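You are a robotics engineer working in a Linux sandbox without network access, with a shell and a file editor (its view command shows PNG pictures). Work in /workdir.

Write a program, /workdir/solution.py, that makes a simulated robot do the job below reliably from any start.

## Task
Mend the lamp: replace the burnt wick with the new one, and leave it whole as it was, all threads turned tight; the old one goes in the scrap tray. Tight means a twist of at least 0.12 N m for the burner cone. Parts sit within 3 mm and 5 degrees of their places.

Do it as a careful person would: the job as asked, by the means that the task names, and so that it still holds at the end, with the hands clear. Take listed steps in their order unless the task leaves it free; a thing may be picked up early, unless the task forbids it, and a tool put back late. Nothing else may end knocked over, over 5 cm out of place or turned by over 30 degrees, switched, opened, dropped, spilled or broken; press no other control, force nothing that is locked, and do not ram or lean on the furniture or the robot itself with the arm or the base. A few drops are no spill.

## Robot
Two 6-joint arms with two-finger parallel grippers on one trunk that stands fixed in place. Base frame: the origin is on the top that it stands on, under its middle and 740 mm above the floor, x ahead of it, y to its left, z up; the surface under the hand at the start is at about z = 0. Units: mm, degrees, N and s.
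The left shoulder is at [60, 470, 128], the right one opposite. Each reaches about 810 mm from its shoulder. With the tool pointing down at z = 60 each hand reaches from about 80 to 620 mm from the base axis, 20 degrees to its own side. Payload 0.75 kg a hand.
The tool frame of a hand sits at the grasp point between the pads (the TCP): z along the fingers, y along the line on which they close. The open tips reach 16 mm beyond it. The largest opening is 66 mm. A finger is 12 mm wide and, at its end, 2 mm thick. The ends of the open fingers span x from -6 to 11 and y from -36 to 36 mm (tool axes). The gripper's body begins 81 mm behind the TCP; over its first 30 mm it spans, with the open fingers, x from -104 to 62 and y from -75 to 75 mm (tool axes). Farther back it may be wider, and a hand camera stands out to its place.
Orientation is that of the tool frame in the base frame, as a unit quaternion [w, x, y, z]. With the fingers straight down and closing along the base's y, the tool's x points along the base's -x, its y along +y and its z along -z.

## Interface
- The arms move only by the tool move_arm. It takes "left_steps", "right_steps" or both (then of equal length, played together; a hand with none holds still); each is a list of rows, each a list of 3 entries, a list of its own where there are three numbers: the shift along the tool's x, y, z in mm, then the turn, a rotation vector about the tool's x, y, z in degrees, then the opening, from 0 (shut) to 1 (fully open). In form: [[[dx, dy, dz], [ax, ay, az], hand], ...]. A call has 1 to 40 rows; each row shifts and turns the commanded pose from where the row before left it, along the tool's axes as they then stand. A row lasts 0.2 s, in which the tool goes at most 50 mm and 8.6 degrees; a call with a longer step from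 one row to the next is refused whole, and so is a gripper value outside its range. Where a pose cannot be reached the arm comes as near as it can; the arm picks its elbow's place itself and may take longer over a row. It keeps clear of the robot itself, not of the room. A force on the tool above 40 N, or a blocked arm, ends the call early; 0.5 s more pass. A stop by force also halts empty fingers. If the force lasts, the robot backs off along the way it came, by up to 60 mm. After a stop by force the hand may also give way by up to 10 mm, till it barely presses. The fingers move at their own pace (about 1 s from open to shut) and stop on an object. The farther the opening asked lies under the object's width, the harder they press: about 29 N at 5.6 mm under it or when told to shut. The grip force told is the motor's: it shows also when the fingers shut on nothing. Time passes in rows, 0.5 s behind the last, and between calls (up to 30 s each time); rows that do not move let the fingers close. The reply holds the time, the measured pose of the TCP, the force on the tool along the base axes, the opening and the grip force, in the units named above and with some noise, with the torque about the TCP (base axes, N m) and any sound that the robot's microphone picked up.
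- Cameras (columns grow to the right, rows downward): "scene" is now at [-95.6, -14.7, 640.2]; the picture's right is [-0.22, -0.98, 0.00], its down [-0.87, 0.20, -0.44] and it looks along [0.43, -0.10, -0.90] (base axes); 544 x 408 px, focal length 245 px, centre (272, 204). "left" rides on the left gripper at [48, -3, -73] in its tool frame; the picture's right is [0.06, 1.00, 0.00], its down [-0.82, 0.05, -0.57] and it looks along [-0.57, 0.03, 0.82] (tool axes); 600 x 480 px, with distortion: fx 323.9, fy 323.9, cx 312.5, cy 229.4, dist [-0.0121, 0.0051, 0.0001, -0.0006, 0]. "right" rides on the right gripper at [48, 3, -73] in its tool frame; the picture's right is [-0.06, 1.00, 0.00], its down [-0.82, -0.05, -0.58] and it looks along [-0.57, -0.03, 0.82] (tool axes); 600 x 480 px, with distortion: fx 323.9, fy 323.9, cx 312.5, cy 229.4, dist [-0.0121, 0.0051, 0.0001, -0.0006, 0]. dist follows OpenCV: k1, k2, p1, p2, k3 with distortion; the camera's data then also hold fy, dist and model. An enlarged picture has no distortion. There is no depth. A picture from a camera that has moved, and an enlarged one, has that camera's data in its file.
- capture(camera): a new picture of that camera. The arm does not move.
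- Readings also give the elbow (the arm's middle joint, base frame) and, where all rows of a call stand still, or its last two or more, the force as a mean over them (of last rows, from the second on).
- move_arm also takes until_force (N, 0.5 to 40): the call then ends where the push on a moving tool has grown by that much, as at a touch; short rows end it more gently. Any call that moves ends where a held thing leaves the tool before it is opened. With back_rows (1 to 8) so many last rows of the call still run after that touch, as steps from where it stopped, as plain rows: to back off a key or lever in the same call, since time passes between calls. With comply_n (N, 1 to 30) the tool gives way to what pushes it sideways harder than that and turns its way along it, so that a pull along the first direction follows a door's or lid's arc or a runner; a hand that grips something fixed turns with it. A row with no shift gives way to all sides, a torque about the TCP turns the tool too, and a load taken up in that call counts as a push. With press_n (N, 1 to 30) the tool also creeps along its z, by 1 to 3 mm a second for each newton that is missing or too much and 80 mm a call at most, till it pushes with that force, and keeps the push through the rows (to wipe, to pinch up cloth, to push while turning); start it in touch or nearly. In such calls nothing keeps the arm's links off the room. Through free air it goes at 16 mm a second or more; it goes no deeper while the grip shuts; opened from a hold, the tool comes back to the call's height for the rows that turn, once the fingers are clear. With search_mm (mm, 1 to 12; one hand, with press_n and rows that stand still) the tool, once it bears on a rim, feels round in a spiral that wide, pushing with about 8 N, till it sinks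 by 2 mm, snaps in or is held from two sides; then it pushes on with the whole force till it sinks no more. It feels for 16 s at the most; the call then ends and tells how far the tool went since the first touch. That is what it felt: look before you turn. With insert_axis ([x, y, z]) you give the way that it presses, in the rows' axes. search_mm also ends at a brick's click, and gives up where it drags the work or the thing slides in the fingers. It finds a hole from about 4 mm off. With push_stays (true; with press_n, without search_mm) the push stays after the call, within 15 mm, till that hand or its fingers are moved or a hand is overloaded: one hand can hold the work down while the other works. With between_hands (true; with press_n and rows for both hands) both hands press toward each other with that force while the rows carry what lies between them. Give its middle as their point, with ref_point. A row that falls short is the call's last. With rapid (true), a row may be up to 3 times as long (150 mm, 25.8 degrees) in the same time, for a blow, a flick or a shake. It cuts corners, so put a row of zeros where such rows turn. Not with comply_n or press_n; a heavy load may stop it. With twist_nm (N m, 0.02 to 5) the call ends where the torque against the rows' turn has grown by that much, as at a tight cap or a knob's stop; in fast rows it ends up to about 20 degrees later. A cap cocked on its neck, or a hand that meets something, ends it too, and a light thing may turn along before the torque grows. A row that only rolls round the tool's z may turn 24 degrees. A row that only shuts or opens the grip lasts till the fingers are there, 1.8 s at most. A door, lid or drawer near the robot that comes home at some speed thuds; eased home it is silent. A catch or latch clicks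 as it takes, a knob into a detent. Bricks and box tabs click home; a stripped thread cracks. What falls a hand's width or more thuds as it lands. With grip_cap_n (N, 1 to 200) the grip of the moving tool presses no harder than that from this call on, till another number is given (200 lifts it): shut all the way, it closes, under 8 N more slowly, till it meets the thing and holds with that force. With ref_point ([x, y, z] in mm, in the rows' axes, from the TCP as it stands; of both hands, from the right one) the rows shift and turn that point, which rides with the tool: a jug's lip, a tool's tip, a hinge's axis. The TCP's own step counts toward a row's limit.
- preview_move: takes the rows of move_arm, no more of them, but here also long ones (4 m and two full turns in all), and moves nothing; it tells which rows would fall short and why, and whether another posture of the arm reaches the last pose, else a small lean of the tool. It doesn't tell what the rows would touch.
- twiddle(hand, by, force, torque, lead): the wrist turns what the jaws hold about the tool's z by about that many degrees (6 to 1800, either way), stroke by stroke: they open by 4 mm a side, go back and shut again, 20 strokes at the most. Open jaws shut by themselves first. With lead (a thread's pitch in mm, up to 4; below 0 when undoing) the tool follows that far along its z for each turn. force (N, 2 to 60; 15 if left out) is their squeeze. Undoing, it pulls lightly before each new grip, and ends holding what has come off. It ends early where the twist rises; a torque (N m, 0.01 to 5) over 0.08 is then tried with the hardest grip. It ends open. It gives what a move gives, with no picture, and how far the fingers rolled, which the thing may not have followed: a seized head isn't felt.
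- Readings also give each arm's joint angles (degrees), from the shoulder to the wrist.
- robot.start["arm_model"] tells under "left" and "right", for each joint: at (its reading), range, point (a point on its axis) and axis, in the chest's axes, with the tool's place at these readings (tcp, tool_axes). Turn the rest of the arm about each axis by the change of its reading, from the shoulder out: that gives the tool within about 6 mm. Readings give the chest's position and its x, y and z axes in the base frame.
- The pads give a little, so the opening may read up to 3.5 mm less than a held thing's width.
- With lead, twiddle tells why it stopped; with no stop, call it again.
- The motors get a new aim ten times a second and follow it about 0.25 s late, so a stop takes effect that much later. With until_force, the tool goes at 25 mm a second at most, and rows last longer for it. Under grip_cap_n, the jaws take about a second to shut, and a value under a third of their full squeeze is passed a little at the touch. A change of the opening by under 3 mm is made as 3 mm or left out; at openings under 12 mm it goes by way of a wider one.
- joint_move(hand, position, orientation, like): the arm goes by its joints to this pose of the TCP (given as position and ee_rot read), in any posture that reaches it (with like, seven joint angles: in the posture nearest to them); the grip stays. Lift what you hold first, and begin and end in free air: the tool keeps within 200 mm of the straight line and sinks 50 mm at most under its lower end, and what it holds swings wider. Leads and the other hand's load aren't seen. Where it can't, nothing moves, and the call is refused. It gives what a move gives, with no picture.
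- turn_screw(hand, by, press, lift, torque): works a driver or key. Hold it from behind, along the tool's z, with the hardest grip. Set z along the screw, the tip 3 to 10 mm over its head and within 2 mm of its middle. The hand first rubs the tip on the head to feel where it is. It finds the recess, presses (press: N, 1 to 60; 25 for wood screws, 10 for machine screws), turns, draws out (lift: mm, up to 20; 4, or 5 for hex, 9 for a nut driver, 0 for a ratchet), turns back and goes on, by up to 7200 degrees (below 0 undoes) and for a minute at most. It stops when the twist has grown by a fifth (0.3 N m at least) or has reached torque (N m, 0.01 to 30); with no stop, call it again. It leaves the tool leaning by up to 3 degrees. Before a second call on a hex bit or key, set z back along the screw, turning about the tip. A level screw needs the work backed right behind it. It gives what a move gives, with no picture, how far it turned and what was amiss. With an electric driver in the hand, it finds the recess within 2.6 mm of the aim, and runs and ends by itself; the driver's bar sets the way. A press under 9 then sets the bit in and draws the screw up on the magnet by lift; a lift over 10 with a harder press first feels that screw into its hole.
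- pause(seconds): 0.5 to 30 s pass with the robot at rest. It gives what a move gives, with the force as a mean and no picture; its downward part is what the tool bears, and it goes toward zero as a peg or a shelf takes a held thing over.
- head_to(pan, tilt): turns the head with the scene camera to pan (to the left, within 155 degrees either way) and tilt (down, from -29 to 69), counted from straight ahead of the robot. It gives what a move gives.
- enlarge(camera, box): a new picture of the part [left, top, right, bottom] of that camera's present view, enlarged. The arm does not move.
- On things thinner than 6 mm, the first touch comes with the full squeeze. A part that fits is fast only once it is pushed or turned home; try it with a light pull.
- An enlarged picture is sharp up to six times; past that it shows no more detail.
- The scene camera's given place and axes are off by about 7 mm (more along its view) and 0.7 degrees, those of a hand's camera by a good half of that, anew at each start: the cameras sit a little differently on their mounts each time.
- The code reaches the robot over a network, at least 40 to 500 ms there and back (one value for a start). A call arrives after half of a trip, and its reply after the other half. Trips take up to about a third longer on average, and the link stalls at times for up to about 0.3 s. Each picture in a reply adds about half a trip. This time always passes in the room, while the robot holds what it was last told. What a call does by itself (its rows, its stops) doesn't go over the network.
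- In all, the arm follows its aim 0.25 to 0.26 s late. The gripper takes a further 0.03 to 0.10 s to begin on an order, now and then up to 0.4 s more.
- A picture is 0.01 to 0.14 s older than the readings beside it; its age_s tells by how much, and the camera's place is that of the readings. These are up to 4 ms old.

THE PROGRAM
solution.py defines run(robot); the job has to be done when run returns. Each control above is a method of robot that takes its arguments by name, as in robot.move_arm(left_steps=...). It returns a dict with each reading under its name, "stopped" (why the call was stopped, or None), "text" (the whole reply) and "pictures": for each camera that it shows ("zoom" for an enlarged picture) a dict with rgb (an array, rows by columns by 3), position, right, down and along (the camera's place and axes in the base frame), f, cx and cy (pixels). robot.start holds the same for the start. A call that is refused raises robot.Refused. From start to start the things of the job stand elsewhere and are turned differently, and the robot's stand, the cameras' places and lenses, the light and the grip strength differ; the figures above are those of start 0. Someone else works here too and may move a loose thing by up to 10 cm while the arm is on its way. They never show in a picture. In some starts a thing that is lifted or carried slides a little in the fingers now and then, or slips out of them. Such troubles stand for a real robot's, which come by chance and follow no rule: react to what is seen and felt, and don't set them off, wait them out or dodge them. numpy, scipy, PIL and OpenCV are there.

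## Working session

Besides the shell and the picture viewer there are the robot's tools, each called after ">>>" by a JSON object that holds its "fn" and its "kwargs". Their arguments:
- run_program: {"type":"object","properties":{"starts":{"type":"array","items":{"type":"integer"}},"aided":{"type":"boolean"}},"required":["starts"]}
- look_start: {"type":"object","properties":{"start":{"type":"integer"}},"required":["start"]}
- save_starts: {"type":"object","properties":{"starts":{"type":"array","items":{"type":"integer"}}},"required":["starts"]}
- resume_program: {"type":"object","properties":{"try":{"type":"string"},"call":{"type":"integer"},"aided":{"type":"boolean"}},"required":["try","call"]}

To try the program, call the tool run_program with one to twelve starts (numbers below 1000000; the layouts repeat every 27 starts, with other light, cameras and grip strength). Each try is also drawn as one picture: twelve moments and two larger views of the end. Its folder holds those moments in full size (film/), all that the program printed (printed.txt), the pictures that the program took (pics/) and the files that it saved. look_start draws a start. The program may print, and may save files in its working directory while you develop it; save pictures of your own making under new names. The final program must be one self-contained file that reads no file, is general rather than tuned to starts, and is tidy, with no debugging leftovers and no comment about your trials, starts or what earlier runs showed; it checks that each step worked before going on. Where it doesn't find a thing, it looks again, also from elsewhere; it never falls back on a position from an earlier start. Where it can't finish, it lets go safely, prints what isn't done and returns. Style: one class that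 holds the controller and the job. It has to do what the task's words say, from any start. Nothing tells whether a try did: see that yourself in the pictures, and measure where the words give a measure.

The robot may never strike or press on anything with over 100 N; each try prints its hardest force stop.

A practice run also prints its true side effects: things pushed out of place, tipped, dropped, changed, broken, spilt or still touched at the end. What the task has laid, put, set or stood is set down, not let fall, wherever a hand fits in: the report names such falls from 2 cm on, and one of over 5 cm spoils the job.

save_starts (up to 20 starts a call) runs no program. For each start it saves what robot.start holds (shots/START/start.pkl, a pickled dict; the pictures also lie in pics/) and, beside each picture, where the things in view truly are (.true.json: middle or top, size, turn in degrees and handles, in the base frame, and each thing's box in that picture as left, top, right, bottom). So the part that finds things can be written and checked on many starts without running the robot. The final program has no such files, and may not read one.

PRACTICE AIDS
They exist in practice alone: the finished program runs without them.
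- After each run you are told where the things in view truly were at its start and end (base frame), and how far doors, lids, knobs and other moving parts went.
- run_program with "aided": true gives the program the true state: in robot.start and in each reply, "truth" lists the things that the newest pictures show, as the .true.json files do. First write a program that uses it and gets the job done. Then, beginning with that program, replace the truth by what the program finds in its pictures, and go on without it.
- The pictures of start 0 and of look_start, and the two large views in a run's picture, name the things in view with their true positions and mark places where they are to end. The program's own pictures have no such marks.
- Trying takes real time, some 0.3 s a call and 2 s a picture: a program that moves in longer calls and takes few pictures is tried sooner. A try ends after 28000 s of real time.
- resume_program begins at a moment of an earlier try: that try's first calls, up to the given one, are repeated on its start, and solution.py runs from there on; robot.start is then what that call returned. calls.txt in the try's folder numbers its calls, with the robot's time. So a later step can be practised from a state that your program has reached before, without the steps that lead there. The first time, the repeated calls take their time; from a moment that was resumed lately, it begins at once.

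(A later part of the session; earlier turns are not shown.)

```bash
cd /workdir; ls; wc -l src/*.py; cat build.py fin.py ed.py sm.sh lg.sh
```

```text
an1.py
an2.py
an3.py
ba.py
build.py
c1.txt
c2.txt
cal
core.py
dbg.py
dev.py
ed.py
exp.py
exp2.py
exp3.py
f1.pkl
f1.py
f1.txt
f2.py
f2.txt
fake.py
fin.py
k1.py
k2.py
kin.py
kin2.py
lg.sh
lib0.py
log.txt
mont.py
o1.py
o1.txt
o2.py
o2.txt
off0.pkl
off27.pkl
pics
pr.sh
prof.py
rec.py
replay.py
runs
shape.py
shots
sm.sh
snap.py
snapf.py
solution.py
src
src_016
src_017
src_023
src_024
src_025
src_old
start0
t1.py
t10.py
t11.py
t12.py
t2.py
t3.py
t4.py
t5.py
t6.py
t7.py
t8.py
t9.py
tab.py
v.png
vis0.py
  109 src/a_head.py
  200 src/b_motion.py
  390 src/c_vision.py
  116 src/d_plan.py
  534 src/e_job.py
 1349 total
import sys,glob
src=''.join(open(f).read() for f in sorted(glob.glob('src/*.py')))
open('core.py','w').write(src)
if len(sys.argv)>1: open('solution.py','w').write(src+''.join('\n\n'+open(f).read() for f in sys.argv[1:] if f!='final'))
def run(robot):
    LampMender(robot).mend()
def sub(path, old, new):
    path='src/'+[f for f in __import__('os').listdir('src') if f.startswith(path)][0]
    s=open(path).read()
    assert s.count(old)==1, (path, old, s.count(old))
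    open(path,'w').write(s.replace(old,new))
#!/bin/bash
# sm.sh RUN : one line per step and mishap
sed -e 's/\[ */[/g; s/  */ /g; s/\. / /g; s/\.\]/]/g' runs/$1/log.txt | awk '
/=====/{printf "\n%s %s>%s:", $2,$4,$NF; next}
/ turn /{match($0,/-> [0-9]+ [A-Z]/); t=substr($0,RSTART+3,RLENGTH-3); match($0,/tw[-0-9.]+/); printf " %s%s", t, (t+0<20? substr($0,RSTART,RLENGTH):""); next}
/SEAT/{printf " %s", ($2=="True"?"IN":"RIM"); next}
/Error/{printf " [%s]", $0; next}
/^ true/{printf "(%s,%s y%d)", $2,$3,$8; next}
/####/{printf " #%s", $3; next}
/ sits /{match($0,/m[-0-9.]+/); s=$0; sub(/.* sits /,"",s); split(s,a," m"); printf " sits:%s m%s", a[1], substr(a[2],1,4); next}
/measure.* NO /{printf " NO:%s(%s)", $9, $11; next}
{f=0}
END{print ""}' | grep -v '^ NO'
#!/bin/bash
# lg.sh RUN [from-pattern] [lines]
sed -e 's/\[ */[/g; s/  */ /g; s/\. / /g; s/\.\]/]/g; s/ measure / /; s/ left / /; s/ right / /' runs/$1/log.txt | grep -v '^ *File\|^ *\^\|^Traceback' | awk -v p="${2:-.}" '$0~p{f=1} f' | head -${3:-200} | cut -c1-${4:-190}
```

```bash
cd /workdir; cat src/a_head.py src/b_motion.py
```

```text
"""Replace the burnt wick of an oil lamp with a two-armed robot.

Shade, chimney and burner cone are taken off and stood on the table, the burnt
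wick goes into the scrap tray, the new one into the socket, and the lamp is put
together again. The arms' readings are some degrees off, so outlines of the
parts are fitted to the pictures, and one Kalman filter learns both where the
parts are and how arms and cameras err. Units: mm, N, s; angles in degrees.
"""
from itertools import product
from types import SimpleNamespace

import cv2
import numpy as np
from scipy.spatial.transform import Rotation

HANDS = ("left", "right")
UP = np.array([0.0, 0.0, 1.0])

# The arm: links, safe joint ranges, and how far a command must lead a joint.
UPPER_ARM, UPPER_ARM_BEND, FOREARM, HAND = 305.84, 11.218, 300.0, 199.7
JOINT_LOW = np.array([-170.0, -70.0, 20.0, -110.0, 15.0, -165.0])
JOINT_HIGH = np.array([170.0, 66.0, 165.0, 110.0, 122.0, 165.0])
FRICTION_LEAD = np.array([0.16, 0.68, 0.42, 0.3, 0.24, 0.17])
WEIGHT_LEAD = np.array([0.0, -0.5, 0.1, 0.0, -0.15, 0.0])
DEAD_BAND = np.array([0.1, 0.0, 0.0, 0.2, 0.0, 0.5])  # smaller corrections would only overshoot
STIFFNESS = np.array([2.5, 2.6, 3.3, 0.8, 1.3, 0.3])  # N m per degree
JOINT_PACE = np.array([6.0, 5.0, 5.0, 7.0, 6.0, 8.0])  # degrees per row
FULL_OPENING = 66.0
MAST_TOP = np.array([-100.0, 0.0, 640.0])

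# Turned parts as profiles of (radius, height, surface up to this point).
WICK = [(0, 0, ""), (4, 0, "brass"), (4.5, 17.8, "brass"), (8.2, 17.8, "brass"), (8.2, 21, "brass"),
        (5.8, 21, "brass"), (5.8, 42.3, "brass"), (4.5, 42.3, "brass"), (4.4, 50.5, "white"),
        (3.6, 52, "white"), (0, 52, "white")]
PROFILES = {
    "lamp": [
        [(0, 0, ""), (56, 0, "blue"), (56, 6, "blue"), (43, 10.6, "blue"), (21, 18.6, "blue"),
         (16.7, 28, "blue"), (20.3, 38, "blue"), (40.4, 46.6, "blue"), (46.2, 54, "blue"),
         (46.2, 71.5, "blue"), (40, 78.6, "blue"), (17.7, 91, "blue"), (16.7, 96, "blue"),
         (16, 107.6, "brass"), (26, 109.5, "dark"), (26.4, 122, "dark"), (0, 122, "brass")],
        [(44.6, 125, ""), (56.7, 125, "brass"), (56.7, 134, "brass"), (55, 134, "brass"),
         (55, 127, "brass"), (45, 126.7, "brass"), (44.6, 125, "dark")]],
    "shade": [
        [(52.8, 0, ""), (52.8, 12, "white"), (52, 19, "white"), (49.2, 31, "white"), (44.7, 41.3, "white"),
         (36.7, 52.7, "white"), (28.5, 59.5, "white"), (27, 63, "white"), (27, 76, "white"),
         (24.1, 76, "white"), (0, 76, "plain")]],
    "chimney": [
        [(21, 0, ""), (23, 10, "glass"), (26.6, 22, "glass"), (28.9, 39, "glass"), (26.5, 50, "glass"),
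         (20, 68, "glass"), (17.2, 85, "glass"), (17.1, 125, "glass"), (15.5, 125, "glass rim")]],
    "cone": [
        [(0, 0, ""), (16.7, 0, "brass"), (16.7, 21.5, "brass"), (16.2, 23.7, "brass"), (14.2, 28.6, "brass"),
         (9.1, 32, "brass"), (7.25, 32, "brass"), (0, 32, "dark")]],
    "new wick": [WICK],
    "burnt wick": [[(r, z, "dark") for r, z, _ in WICK]]}

# For each part: the height of its foot on the lamp, how far above that it enters its seat,
# and the height on the part, its width there and the force with which it is gripped.
PARTS = {name: SimpleNamespace(seat=seat, entry=entry, grip=grip, width=width, squeeze=squeeze)
         for name, seat, entry, grip, width, squeeze in (
             ("burnt wick", 100, 18, 36, 11.8, 20), ("new wick", 100, 18, 36, 11.8, 20),
             ("cone", 112, 6, 23.5, 34, 200), ("chimney", 112, 10, 106, 34, 20), ("shade", 127, 7, 69.5, 53, 22))}
THREAD_PITCH, THREAD_LENGTH = 2.0, 4.0
THREAD_ANGLE = 360 * THREAD_LENGTH / THREAD_PITCH
TIGHT_TWIST = 0.2  # N m as read, of which up to 0.06 is the friction of the wrist
TRAY_FLOOR = 4.0
LYING = {"new wick": 97, "burnt wick": 97, "cone": 90, "chimney": 97}  # tilt of a part that has fallen over
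LEANS = (-95, -48, -20, -10, 0, 10, 20, 28, 52, 58, 95)  # of the fingers against a part's axis
STEPS = [("shade", "table"), ("chimney", "table"), ("cone", "table"), ("burnt wick", "tray"),
         ("new wick", "lamp"), ("cone", "lamp"), ("chimney", "lamp"), ("shade", "lamp")]

# Square things as faces: half length, (y, z) of two long sides, tint inside against outside.
FACES = {
    "tray": [(65, (-50, 22), (50, 22), (1, 0)), (61.5, (-46.5, 22), (46.5, 22), (-1, 0))],
    "block": [(45, (-19, 27), (19, 27), (0.3, 1))],
    "leaflet": [(210, (-96, 2), (57, 265), (1, 0.1))]}
BYSTANDERS = ("leaflet", "block")  # only to be kept clear of

# The part of the table on which things are sought: x and y limits.
BENCH = (-40, 480), (-380, 560)
CELL = {"lamp": 80, "leaflet": 80, "tray": 160, "block": 160}

# How a surface differs from the table in brightness and warmth.
TINT = {"plain": (0, 0), "white": (4.5, 0.5), "brass": (-0.7, 5.5), "blue": (-1.5, -4),
        "dark": (-5, 0), "glass": (1, 0), "glass rim": (2, 0)}


class LampMender:
    """Moves the arms, watches the parts and does the job.

    A LookupError(thing, what happened) is a mishap after which the thing is
    sought again and the step is tried anew; a RuntimeError ends the job.
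    """

    def __init__(self, robot):
        self.robot = robot
        self.state, self.covariance, self.slot = np.zeros(0), np.zeros((0, 0)), {}
        self.things, self.shapes, self.on_lamp, self.lamp_hand = {}, dict(PROFILES), [], None
        self.shoulder, self.mount, self.joints = {}, {}, {}
        for hand, side in zip(HANDS, (1, -1)):
            self.shoulder[hand] = np.add(robot.start["chest position"], robot.start["arm_model"][hand]["point"][1])
            lens_axes = np.array([(0.0599 * side, 0.9982, 0), (-0.8165, 0.049 * side, -0.5753), (-0.5743, 0.0344 * side, 0.818)])
            self.mount[hand] = np.array([47.85, -2.9 * side, -72.95]), Rotation.from_matrix(lens_axes.T).as_matrix()
            self.track(hand, np.zeros(12), [1, 1, 1.2, 2, 2.5, 2] + [3, 2.5, 4.5] + [0.35] * 3)
        self.track("scene", np.zeros(6), [5] * 3 + [0.5] * 3)
        self.take_in(robot.start)
        self.opening = {hand: 1.0 for hand in HANDS}
        self.way = {hand: np.zeros(6) for hand in HANDS}
        self.command, self.goal, self.last_look = dict(self.joints), dict(self.joints), dict(self.joints)

    # ------------------------------------------------------------- kinematics

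    @staticmethod
    def about(axis, degrees):
        """Rotation matrices about the x, y or z axis (0, 1, 2)."""
        angle = np.radians(degrees)
        i, j = (axis + 1) % 3, (axis + 2) % 3
        matrix = np.zeros(np.shape(angle) + (3, 3))
        matrix[..., axis, axis] = 1
        matrix[..., i, i] = matrix[..., j, j] = np.cos(angle)
        matrix[..., j, i], matrix[..., i, j] = np.sin(angle), -np.sin(angle)
        return matrix

    @staticmethod
    def turned(vector):
        """Rotation matrix of a rotation vector."""
        return cv2.Rodrigues(np.radians(np.asarray(vector, float)))[0]

    def links(self, hand, joints):
        """Elbow, wrist, grasp point and tool axes for (arrays of) joint angles."""
        q = np.moveaxis(np.asarray(joints, float), -1, 0)
        waist = self.about(2, q[0])
        elbow = self.shoulder[hand] + UPPER_ARM * (waist @ self.about(1, q[1] + UPPER_ARM_BEND))[..., 2]
        forearm = waist @ self.about(1, q[1] + q[2])
        wrist = elbow + FOREARM * forearm[..., 2]
        axes = forearm @ self.about(2, q[3]) @ self.about(1, q[4]) @ self.about(2, q[5])
        return elbow, wrist, wrist + HAND * axes[..., 2], axes

    def solve(self, hand, point, axes):
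        """Joint angles for (arrays of) tool poses; NaN where out of reach."""
        wrist = point - HAND * axes[..., 2] - self.shoulder[hand]
        span = np.linalg.norm(wrist, axis=-1)
        lean = np.arccos(wrist[..., 2] / span)
        with np.errstate(invalid="ignore"):
            upper = lean - np.arccos((span ** 2 + UPPER_ARM ** 2 - FOREARM ** 2) / (2 * span * UPPER_ARM))
            fore = lean + np.arccos((span ** 2 + FOREARM ** 2 - UPPER_ARM ** 2) / (2 * span * FOREARM))
            waist, upper, fore = np.degrees([np.arctan2(wrist[..., 1], wrist[..., 0]), upper, fore])
            rest = self.about(1, -fore) @ self.about(2, -waist) @ axes
            roll, pitch, spin = np.degrees([np.arctan2(rest[..., 1, 2], rest[..., 0, 2]),
                                            np.arccos(rest[..., 2, 2]),
                                            np.arctan2(rest[..., 2, 1], -rest[..., 2, 0])])
        upper = upper - UPPER_ARM_BEND
        return np.stack([waist, upper, fore - upper, roll, pitch, spin], -1)

    def pointing_down(self, heading, lean=0.0):
        """Tool axes with the camera looking toward heading and the fingers leaning that way."""
        return self.about(2, heading) @ self.about(1, 180 - np.asarray(lean, float))

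    def offsets(self, hand, state=None):
        """What has to be added to a hand's joint readings to get the true angles."""
        return (self.state if state is None else state)[self.slot[hand]][:6]

    def tool(self, hand, joints=None, state=None):
        """True grasp point and tool axes, by default as the hand stands now."""
        joints = self.joints[hand] if joints is None else joints
        return self.links(hand, joints + self.offsets(hand, state))[2:]

    def joints_for(self, hand, point, axes):
        """Joint readings at which the tool truly has this pose."""
        return self.solve(hand, point, axes) - self.offsets(hand)

    @staticmethod
    def within_range(joints, slack=0.0):
        return np.all((joints > JOINT_LOW - slack) & (joints < JOINT_HIGH + slack), axis=-1)

    # ----------------------------------------------------------------- motion

    def take_in(self, reply):
        """Keep the readings of a reply."""
        self.reading = reply
        for hand in HANDS:
            w, x, y, z = reply[hand + "_ee_rot"]
            self.joints[hand] = self.solve(hand, np.array(reply[hand + "_position"], float),
                                           Rotation.from_quat([x, y, z, w]).as_matrix())
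        return reply

    def width(self, hand):
        return self.reading[hand + "_grip_width"]

    def pressing(self, hand):
        return self.reading[hand + "_contact_force"][2]

    def held(self, hand):
        return next((name for name, thing in self.things.items() if thing.hand == hand), None)

    def play(self, hand, commands, **options):
        """Send commanded joint angles as rows; tell whether they all ran."""
        rows = []
        point, axes = self.links(hand, self.command[hand])[2:]
        for next_point, next_axes in zip(*self.links(hand, commands)[2:]):
            turn = Rotation.from_matrix(axes.T @ next_axes).as_rotvec(degrees=True)
            pieces = int(max(np.linalg.norm(next_point - point) / 48, np.linalg.norm(turn) / 8.4)) + 1
            shift = (next_point - point) / pieces
            for _ in range(pieces):
                rows.append([(axes.T @ shift).tolist(), (turn / pieces).tolist(), self.opening[hand]])
                axes = axes @ self.turned(turn / pieces)
            point, axes = next_point, next_axes
        self.command[hand] = commands[-1]
        for first in range(0, len(rows), 40):
            reply = self.take_in(self.robot.move_arm(**{hand + "_steps": rows[first:first + 40]}, **options))
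            done = not reply["stopped"] and "out of reach" not in reply["text"]
            if not done:
                self.command[hand] = self.joints[hand] + WEIGHT_LEAD
            name = self.held(hand)
            if name and self.width(hand) < 0.6 * PARTS[name].width:
                del self.things[name]
                raise LookupError(name, "has slipped out of the fingers")
            if not done:
                return False
        return True

    def follow(self, hand, path, free=True, gain=1.0, rest=1, **options):
        """Lead the joints along a path of readings, making up for their friction.

        After a move through free air the lead is known again, so the record of
        the commanded pose is set from the readings; in touch it is left alone.
        """
        commands, before = [], self.joints[hand] if free else self.goal[hand]
        lead = self.command[hand] - before
        for joints in path:
            moving = np.abs(joints - before) > 0.025
            self.way[hand] = np.where(moving, np.sign(joints - before), self.way[hand])
            full = WEIGHT_LEAD + FRICTION_LEAD * self.way[hand]
            lead = np.where(moving, lead + gain * (full - lead), lead)
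            before = np.where(moving, joints, before)
            commands.append(joints + lead)
        self.goal[hand] = path[-1]
        done = self.play(hand, np.array(commands + commands[-1:] * rest), **options)
        if not done:
            self.way[hand] = np.zeros(6)
        if free or not done:
            self.anchor(hand)
        return done

    def anchor(self, hand):
        self.goal[hand] = self.joints[hand]
        self.command[hand] = self.joints[hand] + WEIGHT_LEAD + FRICTION_LEAD * self.way[hand]

    @staticmethod
    def easing(steps):
        """Shares of a way at which rows end: at least that many, slow at both ends."""
        count = int(np.ceil(steps)) + 2
        speed = np.minimum(np.minimum(np.arange(count) + 1, count - np.arange(count)), 3)
        return np.cumsum(speed) / speed.sum()

    def straight(self, hand, point, axes, step, start=None):
        """Joint readings along a straight line to a true pose."""
        from_point, from_axes = self.tool(hand, start)
        turn = Rotation.from_matrix(axes @ from_axes.T).as_rotvec(degrees=True)
        shares = self.easing(max(np.linalg.norm(point - from_point) / step, np.linalg.norm(turn) / 5))
        path = self.joints_for(hand, from_point + np.outer(shares, point - from_point),
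                               Rotation.from_rotvec(np.outer(shares, turn), degrees=True).as_matrix() @ from_axes)
        if not self.within_range(path, 3.5).all():
            raise RuntimeError(f"the {hand} hand cannot reach where it has to go")
        return path

    def move(self, hand, point, axes=None, step=15.0, within=None, tip=(0, 0, 0)):
        """Go straight to a true pose, and correct till the tip is within so many mm."""
        axes = self.tool(hand)[1] if axes is None else axes
        done = self.follow(hand, self.straight(hand, point, axes, step))
        for _ in range(4 if within else 0):
            now_point, now_axes = self.tool(hand)
            if not done or now_point[2] > point[2] + 6 and self.pressing(hand) > 20:
                raise LookupError("lamp", f"or something else has stopped the {hand} hand")
            if np.linalg.norm(now_point - point + (now_axes - axes) @ tip) < within:
                break
            done = self.follow(hand, [self.joints_for(hand, point, axes)], gain=0.8)

    def fingers(self, hand, opening, **options):
        """Open or shut the fingers to so many mm and tell how wide they stand."""
        self.opening[hand] = float(np.clip(opening / FULL_OPENING, 0, 1))
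        self.play(hand, np.array([self.command[hand]] * 3), **options)
        return self.width(hand)

    def push_lead(self, hand, force):
        """How far the commands must lead the joints for the tool to push with a force."""
        nudged = self.links(hand, self.joints[hand] + 0.01 * np.eye(6))[2] - self.links(hand, self.joints[hand])[2]
        torque = nudged @ force / np.radians(10)
        return WEIGHT_LEAD + FRICTION_LEAD * np.tanh(torque / 0.5) + torque / STIFFNESS

    def relax(self, hand):
        """Take back the command till the tool no longer pushes on what it touches."""
        self.play(hand, np.array([self.joints[hand] + WEIGHT_LEAD] * 2))
        self.way[hand], self.goal[hand] = np.zeros(6), self.joints[hand]

    def rise(self, hand, height, step=12.0):
        self.move(hand, self.tool(hand)[0] + height * UP, step=step)

    def feel_down(self, hand, point, axes, beyond):
        """Sink step by step to a pose and on, till the tool stalls; tell how far above the pose it stands."""
        for height in np.arange(self.tool(hand)[0][2] - point[2] - 2.5, -beyond, -2.5):
            joints, goal = self.joints_for(hand, point + height * UP, axes), self.goal[hand]
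            done = self.follow(hand, [np.where(np.abs(joints - goal) < DEAD_BAND, goal, joints)], free=False)
            lag = self.tool(hand)[0][2] - point[2] - height
            if lag > (3.5 if self.pressing(hand) > 9 else 6.5) or not done:
                break
            if lag < 1.0:
                self.anchor(hand)
        return self.tool(hand)[0][2] - point[2]
```

```bash
cd /workdir; cat src/c_vision.py
```

```text
    # ------------------------------------------------------------- estimation

    def track(self, name, mean, sigma):
        """Give a name six or more numbers in the filter, forgetting what was known of it."""
        if name not in self.slot:
            self.slot[name] = np.arange(len(self.state), len(self.state) + len(mean))
            self.state = np.r_[self.state, mean]
            self.covariance = np.pad(self.covariance, (0, len(mean)))
        slot = self.slot[name]
        self.state[slot] = mean
        self.covariance[slot, :] = self.covariance[:, slot] = 0
        self.doubt(name, sigma)

    def doubt(self, name, sigma):
        slot = self.slot[name][:len(sigma)]
        self.covariance[slot, slot] += np.square(sigma)

    def put(self, name, point, axes=None, hand=None, sigma=(10, 10, 0.1, 0.05, 0.05, 0)):
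        """Record a thing at a pose in the base frame, or in a hand's tool frame."""
        self.things[name] = SimpleNamespace(axes=np.eye(3) if axes is None else axes, hand=hand)
        self.track(name, np.r_[point, 0, 0, 0], sigma)

    def local_pose(self, name, state=None):
        numbers = (self.state if state is None else state)[self.slot[name]]
        return numbers[:3], self.turned(numbers[3:]) @ self.things[name].axes

    def pose(self, name, state=None):
        """A thing's origin and axes in the base frame."""
        point, axes = self.local_pose(name, state)
        if self.things[name].hand:
            tool_point, tool_axes = self.tool(self.things[name].hand, state=state)
            return tool_point + tool_axes @ point, tool_axes @ axes
        return point.copy(), axes

    def where(self, name):
        return self.pose(name)[0]

    def eye(self, view, state=None):
        """True place and axes of the camera that took a view."""
        error = (self.state if state is None else state)[self.slot[view.camera]][-6:]
        if view.camera == "scene":
            return view.point + error[:3], self.turned(error[3:]) @ view.axes
        point, axes = self.tool(view.camera, view.joints, state)
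        mount_point, mount_axes = self.mount[view.camera]
        return point + axes @ (mount_point + error[:3]), axes @ self.turned(error[3:]) @ mount_axes

    # ---------------------------------------------------------------- pictures

    def view_of(self, camera, picture):
        """A picture with its lens, and its brightness and warmth as two channels."""
        root = np.sqrt(picture["rgb"].astype(np.float32) + 4)
        tint = np.dstack([root.mean(2), root[..., 0] - root[..., 2]])
        return SimpleNamespace(
            camera=camera, tint=cv2.GaussianBlur(tint, (0, 0), 0.8), slopes={},
            joints=self.joints.get(camera), width=self.width(camera) if camera in HANDS else None,
            size=np.array(tint.shape[1::-1]), point=np.array(picture["position"], float),
            axes=Rotation.from_matrix(np.array([picture[k] for k in ("right", "down", "along")]).T).as_matrix(),
            focal=np.array([picture["f"], picture.get("fy", picture["f"])]),
            centre=np.array([picture["cx"], picture["cy"]]) - 0.5, lens=picture.get("dist", np.zeros(5)))

    def snap(self, camera):
        if camera in HANDS:
            moved = np.abs(self.joints[camera] - self.last_look[camera]).max()
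            self.last_look[camera] = self.joints[camera]
            self.doubt(camera, np.full(6, min(0.03 + 0.006 * moved, 0.2)))
        return self.view_of(camera, self.robot.capture(camera=camera)["pictures"][camera])

    @staticmethod
    def pixels(view, points):
        """Where points, given in the camera's frame, show in the picture."""
        flat = np.clip(points[..., :2] / np.maximum(points[..., 2:], 1.0), -3, 3)
        x, y = flat[..., 0], flat[..., 1]
        k1, k2, p1, p2, k3 = view.lens
        r2 = x * x + y * y
        radial = 1 + r2 * (k1 + r2 * (k2 + r2 * k3))
        bent = np.stack([x * radial + 2 * p1 * x * y + p2 * (r2 + 2 * x * x),
                         y * radial + 2 * p2 * x * y + p1 * (r2 + 2 * y * y)], -1)
        return view.centre + view.focal * bent

    def project(self, view, name, points, state=None):
        """Where points of a thing, given in its own frame, show in the picture."""
        eye_point, eye_axes = self.eye(view, state)
        point, axes = self.tool(view.camera, view.joints, state) if name == "fingers" else self.pose(name, state)
        return self.pixels(view, (points @ axes.T + point - eye_point) @ eye_axes)

    # ---------------------------------------------------------------- outlines

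    @staticmethod
    def finger_corners(view, side):
        """Four corners along the outline of a finger, as its camera sees it."""
        y = view.width / 2
        return np.array([(15.96, y + 8.85, -13.3), (9.055, y - 1.5, 16.7), (9.055, y, 16.7),
                         (-1.8, y, 16.82), (-9.27, y, -28.18)]) * (1, side, 1)

    def in_sight(self, view, spots):
        """Which picture points lie inside the frame and beside the fingers."""
        seen = np.all((spots > 3) & (spots < view.size - 4), axis=-1)
        for side in (1, -1) if view.camera in HANDS else ():
            back, _, top, tip, root = self.project(view, "fingers", self.finger_corners(view, side))
            beyond = [side * (spots - a) @ ((b - a)[::-1] * (1, -1)) / np.linalg.norm(b - a)
                      for a, b in ((top, back), (tip, top), (root, tip))]
            seen &= np.max(beyond, axis=0) > 3
        return seen

    @staticmethod
    def cast(bands, eye, rays):
        """First band of a turned part that each ray meets, and after how many ray lengths."""
        r0, z0, r1, z1 = bands.T
        rise = np.where(np.abs(z1 - z0) < 0.01, 0.01, z1 - z0)
        slope = (r1 - r0) / rise
        radius, growth = r0 + slope * (eye[2] - z0), slope * rays[:, 2:]
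        a = (rays[:, :2] ** 2).sum(1, keepdims=True) - growth ** 2
        b = (rays[:, :2] @ eye[:2])[:, None] - radius * growth
        square = b * b - a * (eye[:2] @ eye[:2] - radius ** 2)
        reach = np.full(a.shape, 1e6)
        for sign in (1, -1):
            t = (sign * np.sqrt(np.abs(square)) - b) / (a + 1e-12)
            share = (eye[2] + t * rays[:, 2:] - z0) / rise
            reach = np.where((square >= 0) & (t > 0) & (share >= 0) & (share <= 1) & (t < reach), t, reach)
        return reach.argmin(1), reach.min(1)

    def bands(self, name):
        """The conical bands of a turned thing, with their surfaces."""
        pairs = [pair for line in self.shapes[name] for pair in zip(line, line[1:])]
        return np.array([a[:2] + b[:2] for a, b in pairs], float), [b[2] for _, b in pairs]

    def contours(self, name, eye, spacing):
        """Points and tangents of all rims and flanks that may show as edges from an eye."""
        bands, surfaces = self.bands(name)
        points, tangents = [], []
        facing = []
        for (r0, z0, r1, z1), surface in zip(bands, surfaces):
            facing.append(lambda angle, r=r0, z=z0, dr=r1 - r0, dz=z1 - z0:
                          dz * (eye[0] * np.cos(angle) + eye[1] * np.sin(angle) - r) > dr * (eye[2] - z))
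            cosine = (r0 + (r1 - r0) * (eye[2] - z0) / (z1 - z0 + 1e-9)) / (np.hypot(*eye[:2]) + 1e-9)
            for sign in (1, -1) if abs(cosine) < 1 else ():
                angle = np.arctan2(eye[1], eye[0]) + sign * np.arccos(cosine)
                ends = np.array([(r * np.cos(angle), r * np.sin(angle), z) for r, z in ((r0, z0), (r1, z1))])
                length = np.linalg.norm(ends[1] - ends[0])
                count = int(length / spacing) + 1
                points.append(ends[0] + np.outer((np.arange(count) + 0.5) / count, ends[1] - ends[0]))
                tangents.append(np.tile((ends[1] - ends[0]) / length, (count, 1)))
        for k, band in enumerate(bands):
            joined = k + 1 < len(bands) and np.array_equal(bands[k + 1, :2], band[2:])
            opens = k == 0 or not np.array_equal(bands[k - 1, 2:], band[:2])
            for (r, z), inner in [(band[2:], joined)] + [(band[:2], False)] * opens:
                angle = np.linspace(0, 2 * np.pi, int(2 * np.pi * r / spacing) + 8 * (r > 0), endpoint=False)
                if inner and surfaces[k] == surfaces[k + 1]:
                    angle = angle[facing[k](angle) != facing[k + 1](angle)]
                points.append(np.c_[r * np.cos(angle), r * np.sin(angle), np.full(len(angle), z)])
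                tangents.append(np.c_[-np.sin(angle), np.cos(angle), 0 * angle])
        return np.vstack(points), np.vstack(tangents)

    def surfaces_met(self, name, eye, rays):
        """Surface and distance at which rays from the eye first meet a turned thing.

        Glass counts only on the thing whose outline is being drawn.
        """
        met, nearest = np.full(len(rays), "plain", object), np.full(len(rays), 1e6)
        for other in self.things.keys() & self.shapes.keys():
            bands, surfaces = self.bands(other)
            solid = np.array([other == name or not s.startswith("glass") for s in surfaces])
            if solid.any():
                point, axes = self.pose(other)
                band, reach = self.cast(bands[solid], (eye - point) @ axes, rays @ axes)
                met = np.where(reach < nearest, np.array(surfaces, object)[solid][band], met)
                nearest = np.minimum(reach, nearest)
        return met, nearest

    def outline(self, view, name):
        """The edges that a thing should show: points, tangents and the change in tint across them."""
        if name in FACES or name == "fingers":
            points, tangents, steps = self.wire_outline(view, name)
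            outside = np.zeros(len(points))
        else:
            eye = self.eye(view)[0]
            point, axes = self.pose(name)
            size = self.bands(name)[0].max()
            spacing = min(5 * np.linalg.norm(eye - point) / view.focal[0], size / 25)
            points, tangents = self.contours(name, (eye - point) @ axes, max(spacing, size / 60))
            rays = points @ axes.T + point - eye
            distance = np.linalg.norm(rays, axis=1, keepdims=True)
            aside = np.cross(rays, tangents @ axes.T)
            aside *= 0.12 / (np.linalg.norm(aside, axis=1, keepdims=True) + 1e-9)
            (back, back_at), (front, front_at) = (self.surfaces_met(name, eye, (rays + s * aside) / distance)
                                                  for s in (-1, 1))
            gaps = np.array([back_at, front_at]) - distance.T
            keep = (gaps.max(0) > -1.5) & (gaps.min(0) > -5) & (gaps.min(0) < 5) & (back != front)
            steps = np.array([np.subtract(TINT[b], TINT[a]) for a, b in zip(back, front)])
            outside = 1.0 * (front == "plain") - (back == "plain")
            points, tangents, steps, outside = points[keep], tangents[keep], steps[keep], outside[keep]
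        if name != "fingers":
            seen = self.in_sight(view, self.project(view, name, points))
            points, tangents, steps, outside = points[seen], tangents[seen], steps[seen], outside[seen]
        return SimpleNamespace(name=name, points=points, tangents=tangents, outside=outside, full=70,
                               steps=steps / np.maximum(np.linalg.norm(steps, axis=1, keepdims=True), 1e-6))

    def wire_outline(self, view, name):
        """Points, tangents and steps in tint along the straight edges of a square thing or the fingers."""
        lines = []
        for side in (1, -1) if name == "fingers" else ():
            back, thin, top, tip, root = self.finger_corners(view, side)
            lines += [(a, b, n, (side, 0)) for a, b, n in ((back, thin, 25), (top, tip, 8), (tip, root, 25))]
        for half, front, back, tint in FACES.get(name, ()):
            point, axes = self.pose(name)
            eye = (self.eye(view)[0] - point) @ axes
            corners = np.array([(-half, *front), (half, *front), (half, *back), (-half, *back)])
            for a, b in zip(corners, np.roll(corners, -1, axis=0)):
                wall_shows = name == "block" and np.cross(b - a, eye - a)[2] < 0
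                flat = (1, 1, not wall_shows)
                lines.append((a * flat, b * flat, 24 // len(FACES[name]), np.negative(tint)))
        points, tangents, steps = [], [], []
        for a, b, count, step in lines:
            points += [a + share * (b - a) for share in (np.arange(count) + 1) / (count + 1)]
            tangents += [(b - a) / np.linalg.norm(b - a)] * count
            steps += [step] * count
        return np.array(points), np.array(tangents), np.array(steps, float)

    def on_picture(self, view, edges, state=None):
        """Picture points of an outline and the unit normals there."""
        spots, ahead = self.project(view, edges.name, np.array([edges.points, edges.points + 0.01 * edges.tangents]), state)
        along = ahead - spots
        return spots, along[:, ::-1] * (-1, 1) / (np.linalg.norm(along, axis=1, keepdims=True) + 1e-12)

    # ----------------------------------------------------------------- fitting

    @staticmethod
    def agreement(slope, steps):
        """How well slopes of tint bear out expected steps, from -1 to 1; no step expects any edge."""
        along = slope[..., 0] * steps[..., 0] + slope[..., 1] * steps[..., 1]
        strength = np.where(steps.any(-1), along, 0.5 * np.abs(slope[..., 0]))
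        return strength, strength / (np.abs(strength) + 0.35)

    def matches(self, view, edges, radius, zoom=0.0, count=1):
        """Shift an outline within a radius (pixels) and enlarge it by up to a share; return the best scores and places."""
        spots, normals = self.on_picture(view, edges)
        signed = np.flatnonzero(edges.steps.any(1))
        if len(signed) < 20:
            return []
        size = np.ptp(spots, axis=0).max()
        stride = 2 if size > 70 else 1
        if stride not in view.slopes:
            smooth = cv2.GaussianBlur(view.tint, (0, 0), 0.4 + 1.3 * (stride - 1))
            slopes = np.dstack([np.gradient(smooth, axis=1), np.gradient(smooth, axis=0)]) * stride
            view.slopes[stride] = np.pad(slopes, ((160, 160), (160, 160), (0, 0)))
        shifts = np.arange(-int(min(radius, 150)), int(min(radius, 150)) + 1, stride)
        growths = np.arange(-int(zoom * size / 5), int(zoom * size / 5) + 1) * 5 / size
        zoomed = spots + np.multiply.outer(growths, spots - spots.mean(0))
        signed = signed[::len(signed) // 150 + 1]
        score = np.zeros((len(zoomed), len(shifts), len(shifts)), np.float32)
        for layer, k in product(range(len(zoomed)), signed):
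            x, y = np.clip(np.round(zoomed[layer, k]), 0, view.size - 1).astype(int) + 160 + shifts[0]
            window = view.slopes[stride][y:y + len(shifts) * stride:stride, x:x + len(shifts) * stride:stride]
            strength = window @ np.float32(np.outer(normals[k], edges.steps[k]).ravel())
            score[layer] += strength / (np.abs(strength) + 0.35) / len(signed)
        found = []
        for _ in range(count):
            layer, row, column = np.unravel_index(score.argmax(), score.shape)
            found.append((score[layer, row, column], zoomed[layer] + (shifts[column], shifts[row])))
            score[max(layer - 1, 0):layer + 2, max(row - 3, 0):row + 4, max(column - 3, 0):column + 4] = -1
        return found

    def nearest_edges(self, view, edges, spots, normals, spread):
        """For each outline point the offset to the likeliest edge along its normal, its weight and its sharpness.

        Shiny things are full of edges, so one with calm ground beyond it is preferred.
        """
        along = np.arange(-np.ceil(2.5 * spread) - 1, np.ceil(2.5 * spread) + 1.1, 0.5)

        def tint_at(offsets):
            line = np.float32(spots[:, None] + normals[:, None] * offsets[..., None])
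            return cv2.remap(view.tint, line, None, cv2.INTER_CUBIC, borderMode=cv2.BORDER_REPLICATE)

        strength, score = self.agreement(2 * np.gradient(tint_at(along), axis=1), edges.steps[:, None])
        peak = (strength[:, 1:-1] >= strength[:, 2:]) & (strength[:, 1:-1] > strength[:, :-2])
        sharpness = peak * np.maximum(score[:, 1:-1], 0) * np.exp(-0.5 * (along[1:-1] / spread) ** 2)
        beyond = [tint_at(along[1:-1] + gap * edges.outside[:, None]) for gap in (2, 4, 6, 9)]
        weight = sharpness / (1 + np.square(np.ptp(beyond, axis=0) / 1.5).sum(-1))
        row, best = np.arange(len(spots)), weight.argmax(1)
        before, top, after = (strength[row, best + k] for k in range(3))
        offset = along[best + 1] + 0.25 * (before - after) / np.minimum(before + after - 2 * top, -1e-6)
        return np.clip(offset, along[0], along[-1]), weight[row, best], sharpness[row, best]

    @staticmethod
    def picture_flaws(spots, normals, edges):
        """Edge shifts that blur, bloom and an imperfect model cause without any change of pose."""
        spread = 0.005 * (spots - spots.mean(0))
        return np.c_[0.25 * normals, normals * spread[:, :1], normals * spread[:, 1:], 0.3 * edges.steps[:, 0]]

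    def fit(self, view, edges, aim, loose):
        """Lay an outline on the picture's edges, starting from the picture points `aim`.

        The thing's pose is given the extra doubt `loose`. Returns the quality of
        the fit and its normal equations, without changing the filter.
        """
        own = self.slot.get(edges.name, np.zeros(0, int))
        free = np.r_[self.slot[view.camera], own]
        prior = self.covariance[np.ix_(free, free)] + np.diag(np.r_[np.zeros(len(free) - len(own)), np.square(loose)])
        state = self.state.copy()
        for round_, spread in enumerate((2, 2, 3, 2.5, 2, 1.5, 1.2, 1, 1, 1)):
            spots, normals = self.on_picture(view, edges, state)
            if round_ < 2:
                offset, weight = ((aim - spots) * normals).sum(1), np.ones(len(spots))
            else:
                offset, weight, sharpness = self.nearest_edges(view, edges, spots, normals, spread)
            if round_ in (0, 2, 6):
                slope = np.zeros((len(spots), len(free)))
                for column, index in enumerate(free):
                    nudged = state.copy()
                    nudged[index] += 0.01
                    slope[:, column] = ((self.project(view, edges.name, edges.points, nudged) - spots) * normals).sum(1) * 100
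            weight_of = weight / (0.4 * spread) ** 2 * min(1.0, 60 / len(spots))
            flaws = self.picture_flaws(spots, normals, edges)
            weighted, flawed = slope.T * weight_of, flaws.T * weight_of
            weighted -= weighted @ flaws @ np.linalg.solve(flawed @ flaws + np.eye(flaws.shape[1]), flawed)
            matrix = weighted @ slope
            vector = weighted @ (offset + slope @ (state - self.state)[free])
            gain = np.linalg.solve(np.eye(len(free)) + matrix @ prior, vector)
            state[free] = self.state[free] + prior @ gain
        quality, strain = sharpness[edges.steps.any(1)].mean(), gain @ prior @ gain
        return SimpleNamespace(merit=quality * self.share_seen(edges) - 0.003 * strain, quality=quality, strain=strain,
                               state=state, free=free, matrix=matrix, vector=vector, evidence=vector @ prior @ gain)

    def adopt(self, name, found, loose):
        """Put a fit into the filter; a thing that is clearly not where it was has moved."""
        free, unit = found.free, np.eye(len(found.free))
        prior = self.covariance[np.ix_(free, free)]
        unmoved = found.vector @ prior @ np.linalg.solve(unit + found.matrix @ prior, found.vector)
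        if found.evidence - unmoved > 12:
            self.doubt(name, loose)
        gain = self.covariance[:, free] @ np.linalg.inv(unit + found.matrix @ self.covariance[np.ix_(free, free)])
        self.state = self.state + gain @ found.vector
        self.covariance = self.covariance - gain @ found.matrix @ self.covariance[free]
        self.covariance = (self.covariance + self.covariance.T) / 2

    @staticmethod
    def share_seen(edges):
        return np.sqrt(min(edges.steps.any(1).sum() / edges.full, 1))

    def best_fit(self, view, name, radius, loose):
        """The best fit of a thing within a radius (pixels) of where it is believed to be, if it is in sight."""
        edges = self.outline(view, name)
        zoom = 0.14 if name == "fingers" else 0.04 + 0.01 * loose[2]
        fits = [self.fit(view, edges, aim, loose) for _, aim in self.matches(view, edges, radius, zoom, 3)]
        return max(fits, key=lambda fit: fit.merit, default=None)

    def measure(self, view, name, radius=25, loose=(15, 15, 0, 0, 0, 0), least=0.23):
        """Fit a thing near where it is believed to be; tell whether it was seen."""
        loose = () if name == "fingers" else loose
        found = self.best_fit(view, name, radius, loose)
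        if not found or found.merit < least:
            return False
        self.adopt(name, found, loose)
        return True

    def search(self, views, name, stances, cell, area=BENCH):
        """Seek a thing all over an area, cell by cell; return scores and likely poses, the best first.

        Stances are the (height, axes) in which the thing may rest there.
        """
        loose = (cell, cell, 0, 0, 0, 15 * (len(stances) > 1))
        guesses, found = [], []
        for view in views:
            for x, y in product(*(np.arange(low + cell / 2, high, cell) for low, high in area)):
                radius = view.focal[0] * (0.6 * cell / np.linalg.norm(self.eye(view)[0] - (x, y, 50)) + self.wobble(view))
                for height, axes in stances:
                    self.put(name, (x, y, height), axes)
                    edges = self.outline(view, name)
                    guesses += [(score * self.share_seen(edges), view, (x, y, height), axes, edges, aim)
                                for score, aim in self.matches(view, edges, radius)]
        for _, view, point, axes, edges, aim in sorted(guesses, key=lambda guess: -guess[0])[:40]:
            self.put(name, point, axes)
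            pose = self.pose(name, self.fit(view, edges, aim, loose).state)
            if all(np.linalg.norm(pose[0] - other[1][0]) > 12 or np.trace(pose[1].T @ other[1][1]) < 2.9 for other in found):
                self.put(name, *pose)
                fits = [self.best_fit(each, name, 6 + each.focal[0] * self.wobble(each), loose) for each in views]
                merits = sorted([fit.merit for fit in fits if fit] + [0, 0])
                found.append((merits[-1] + 0.5 * merits[-2], pose))
        del self.things[name]
        return sorted(found, key=lambda each: -each[0])

    def wobble(self, view):
        """How far, in radians, a camera's line of sight may be off."""
        slot = self.slot[view.camera]
        turns = np.zeros((3, len(slot)))
        for column, index in enumerate(slot):
            nudged = self.state.copy()
            nudged[index] += 1
            turns[:, column] = self.eye(view, nudged)[1][:, 2] - self.eye(view)[1][:, 2]
        return 2 * np.sqrt(np.trace(turns @ self.covariance[np.ix_(slot, slot)] @ turns.T))
```

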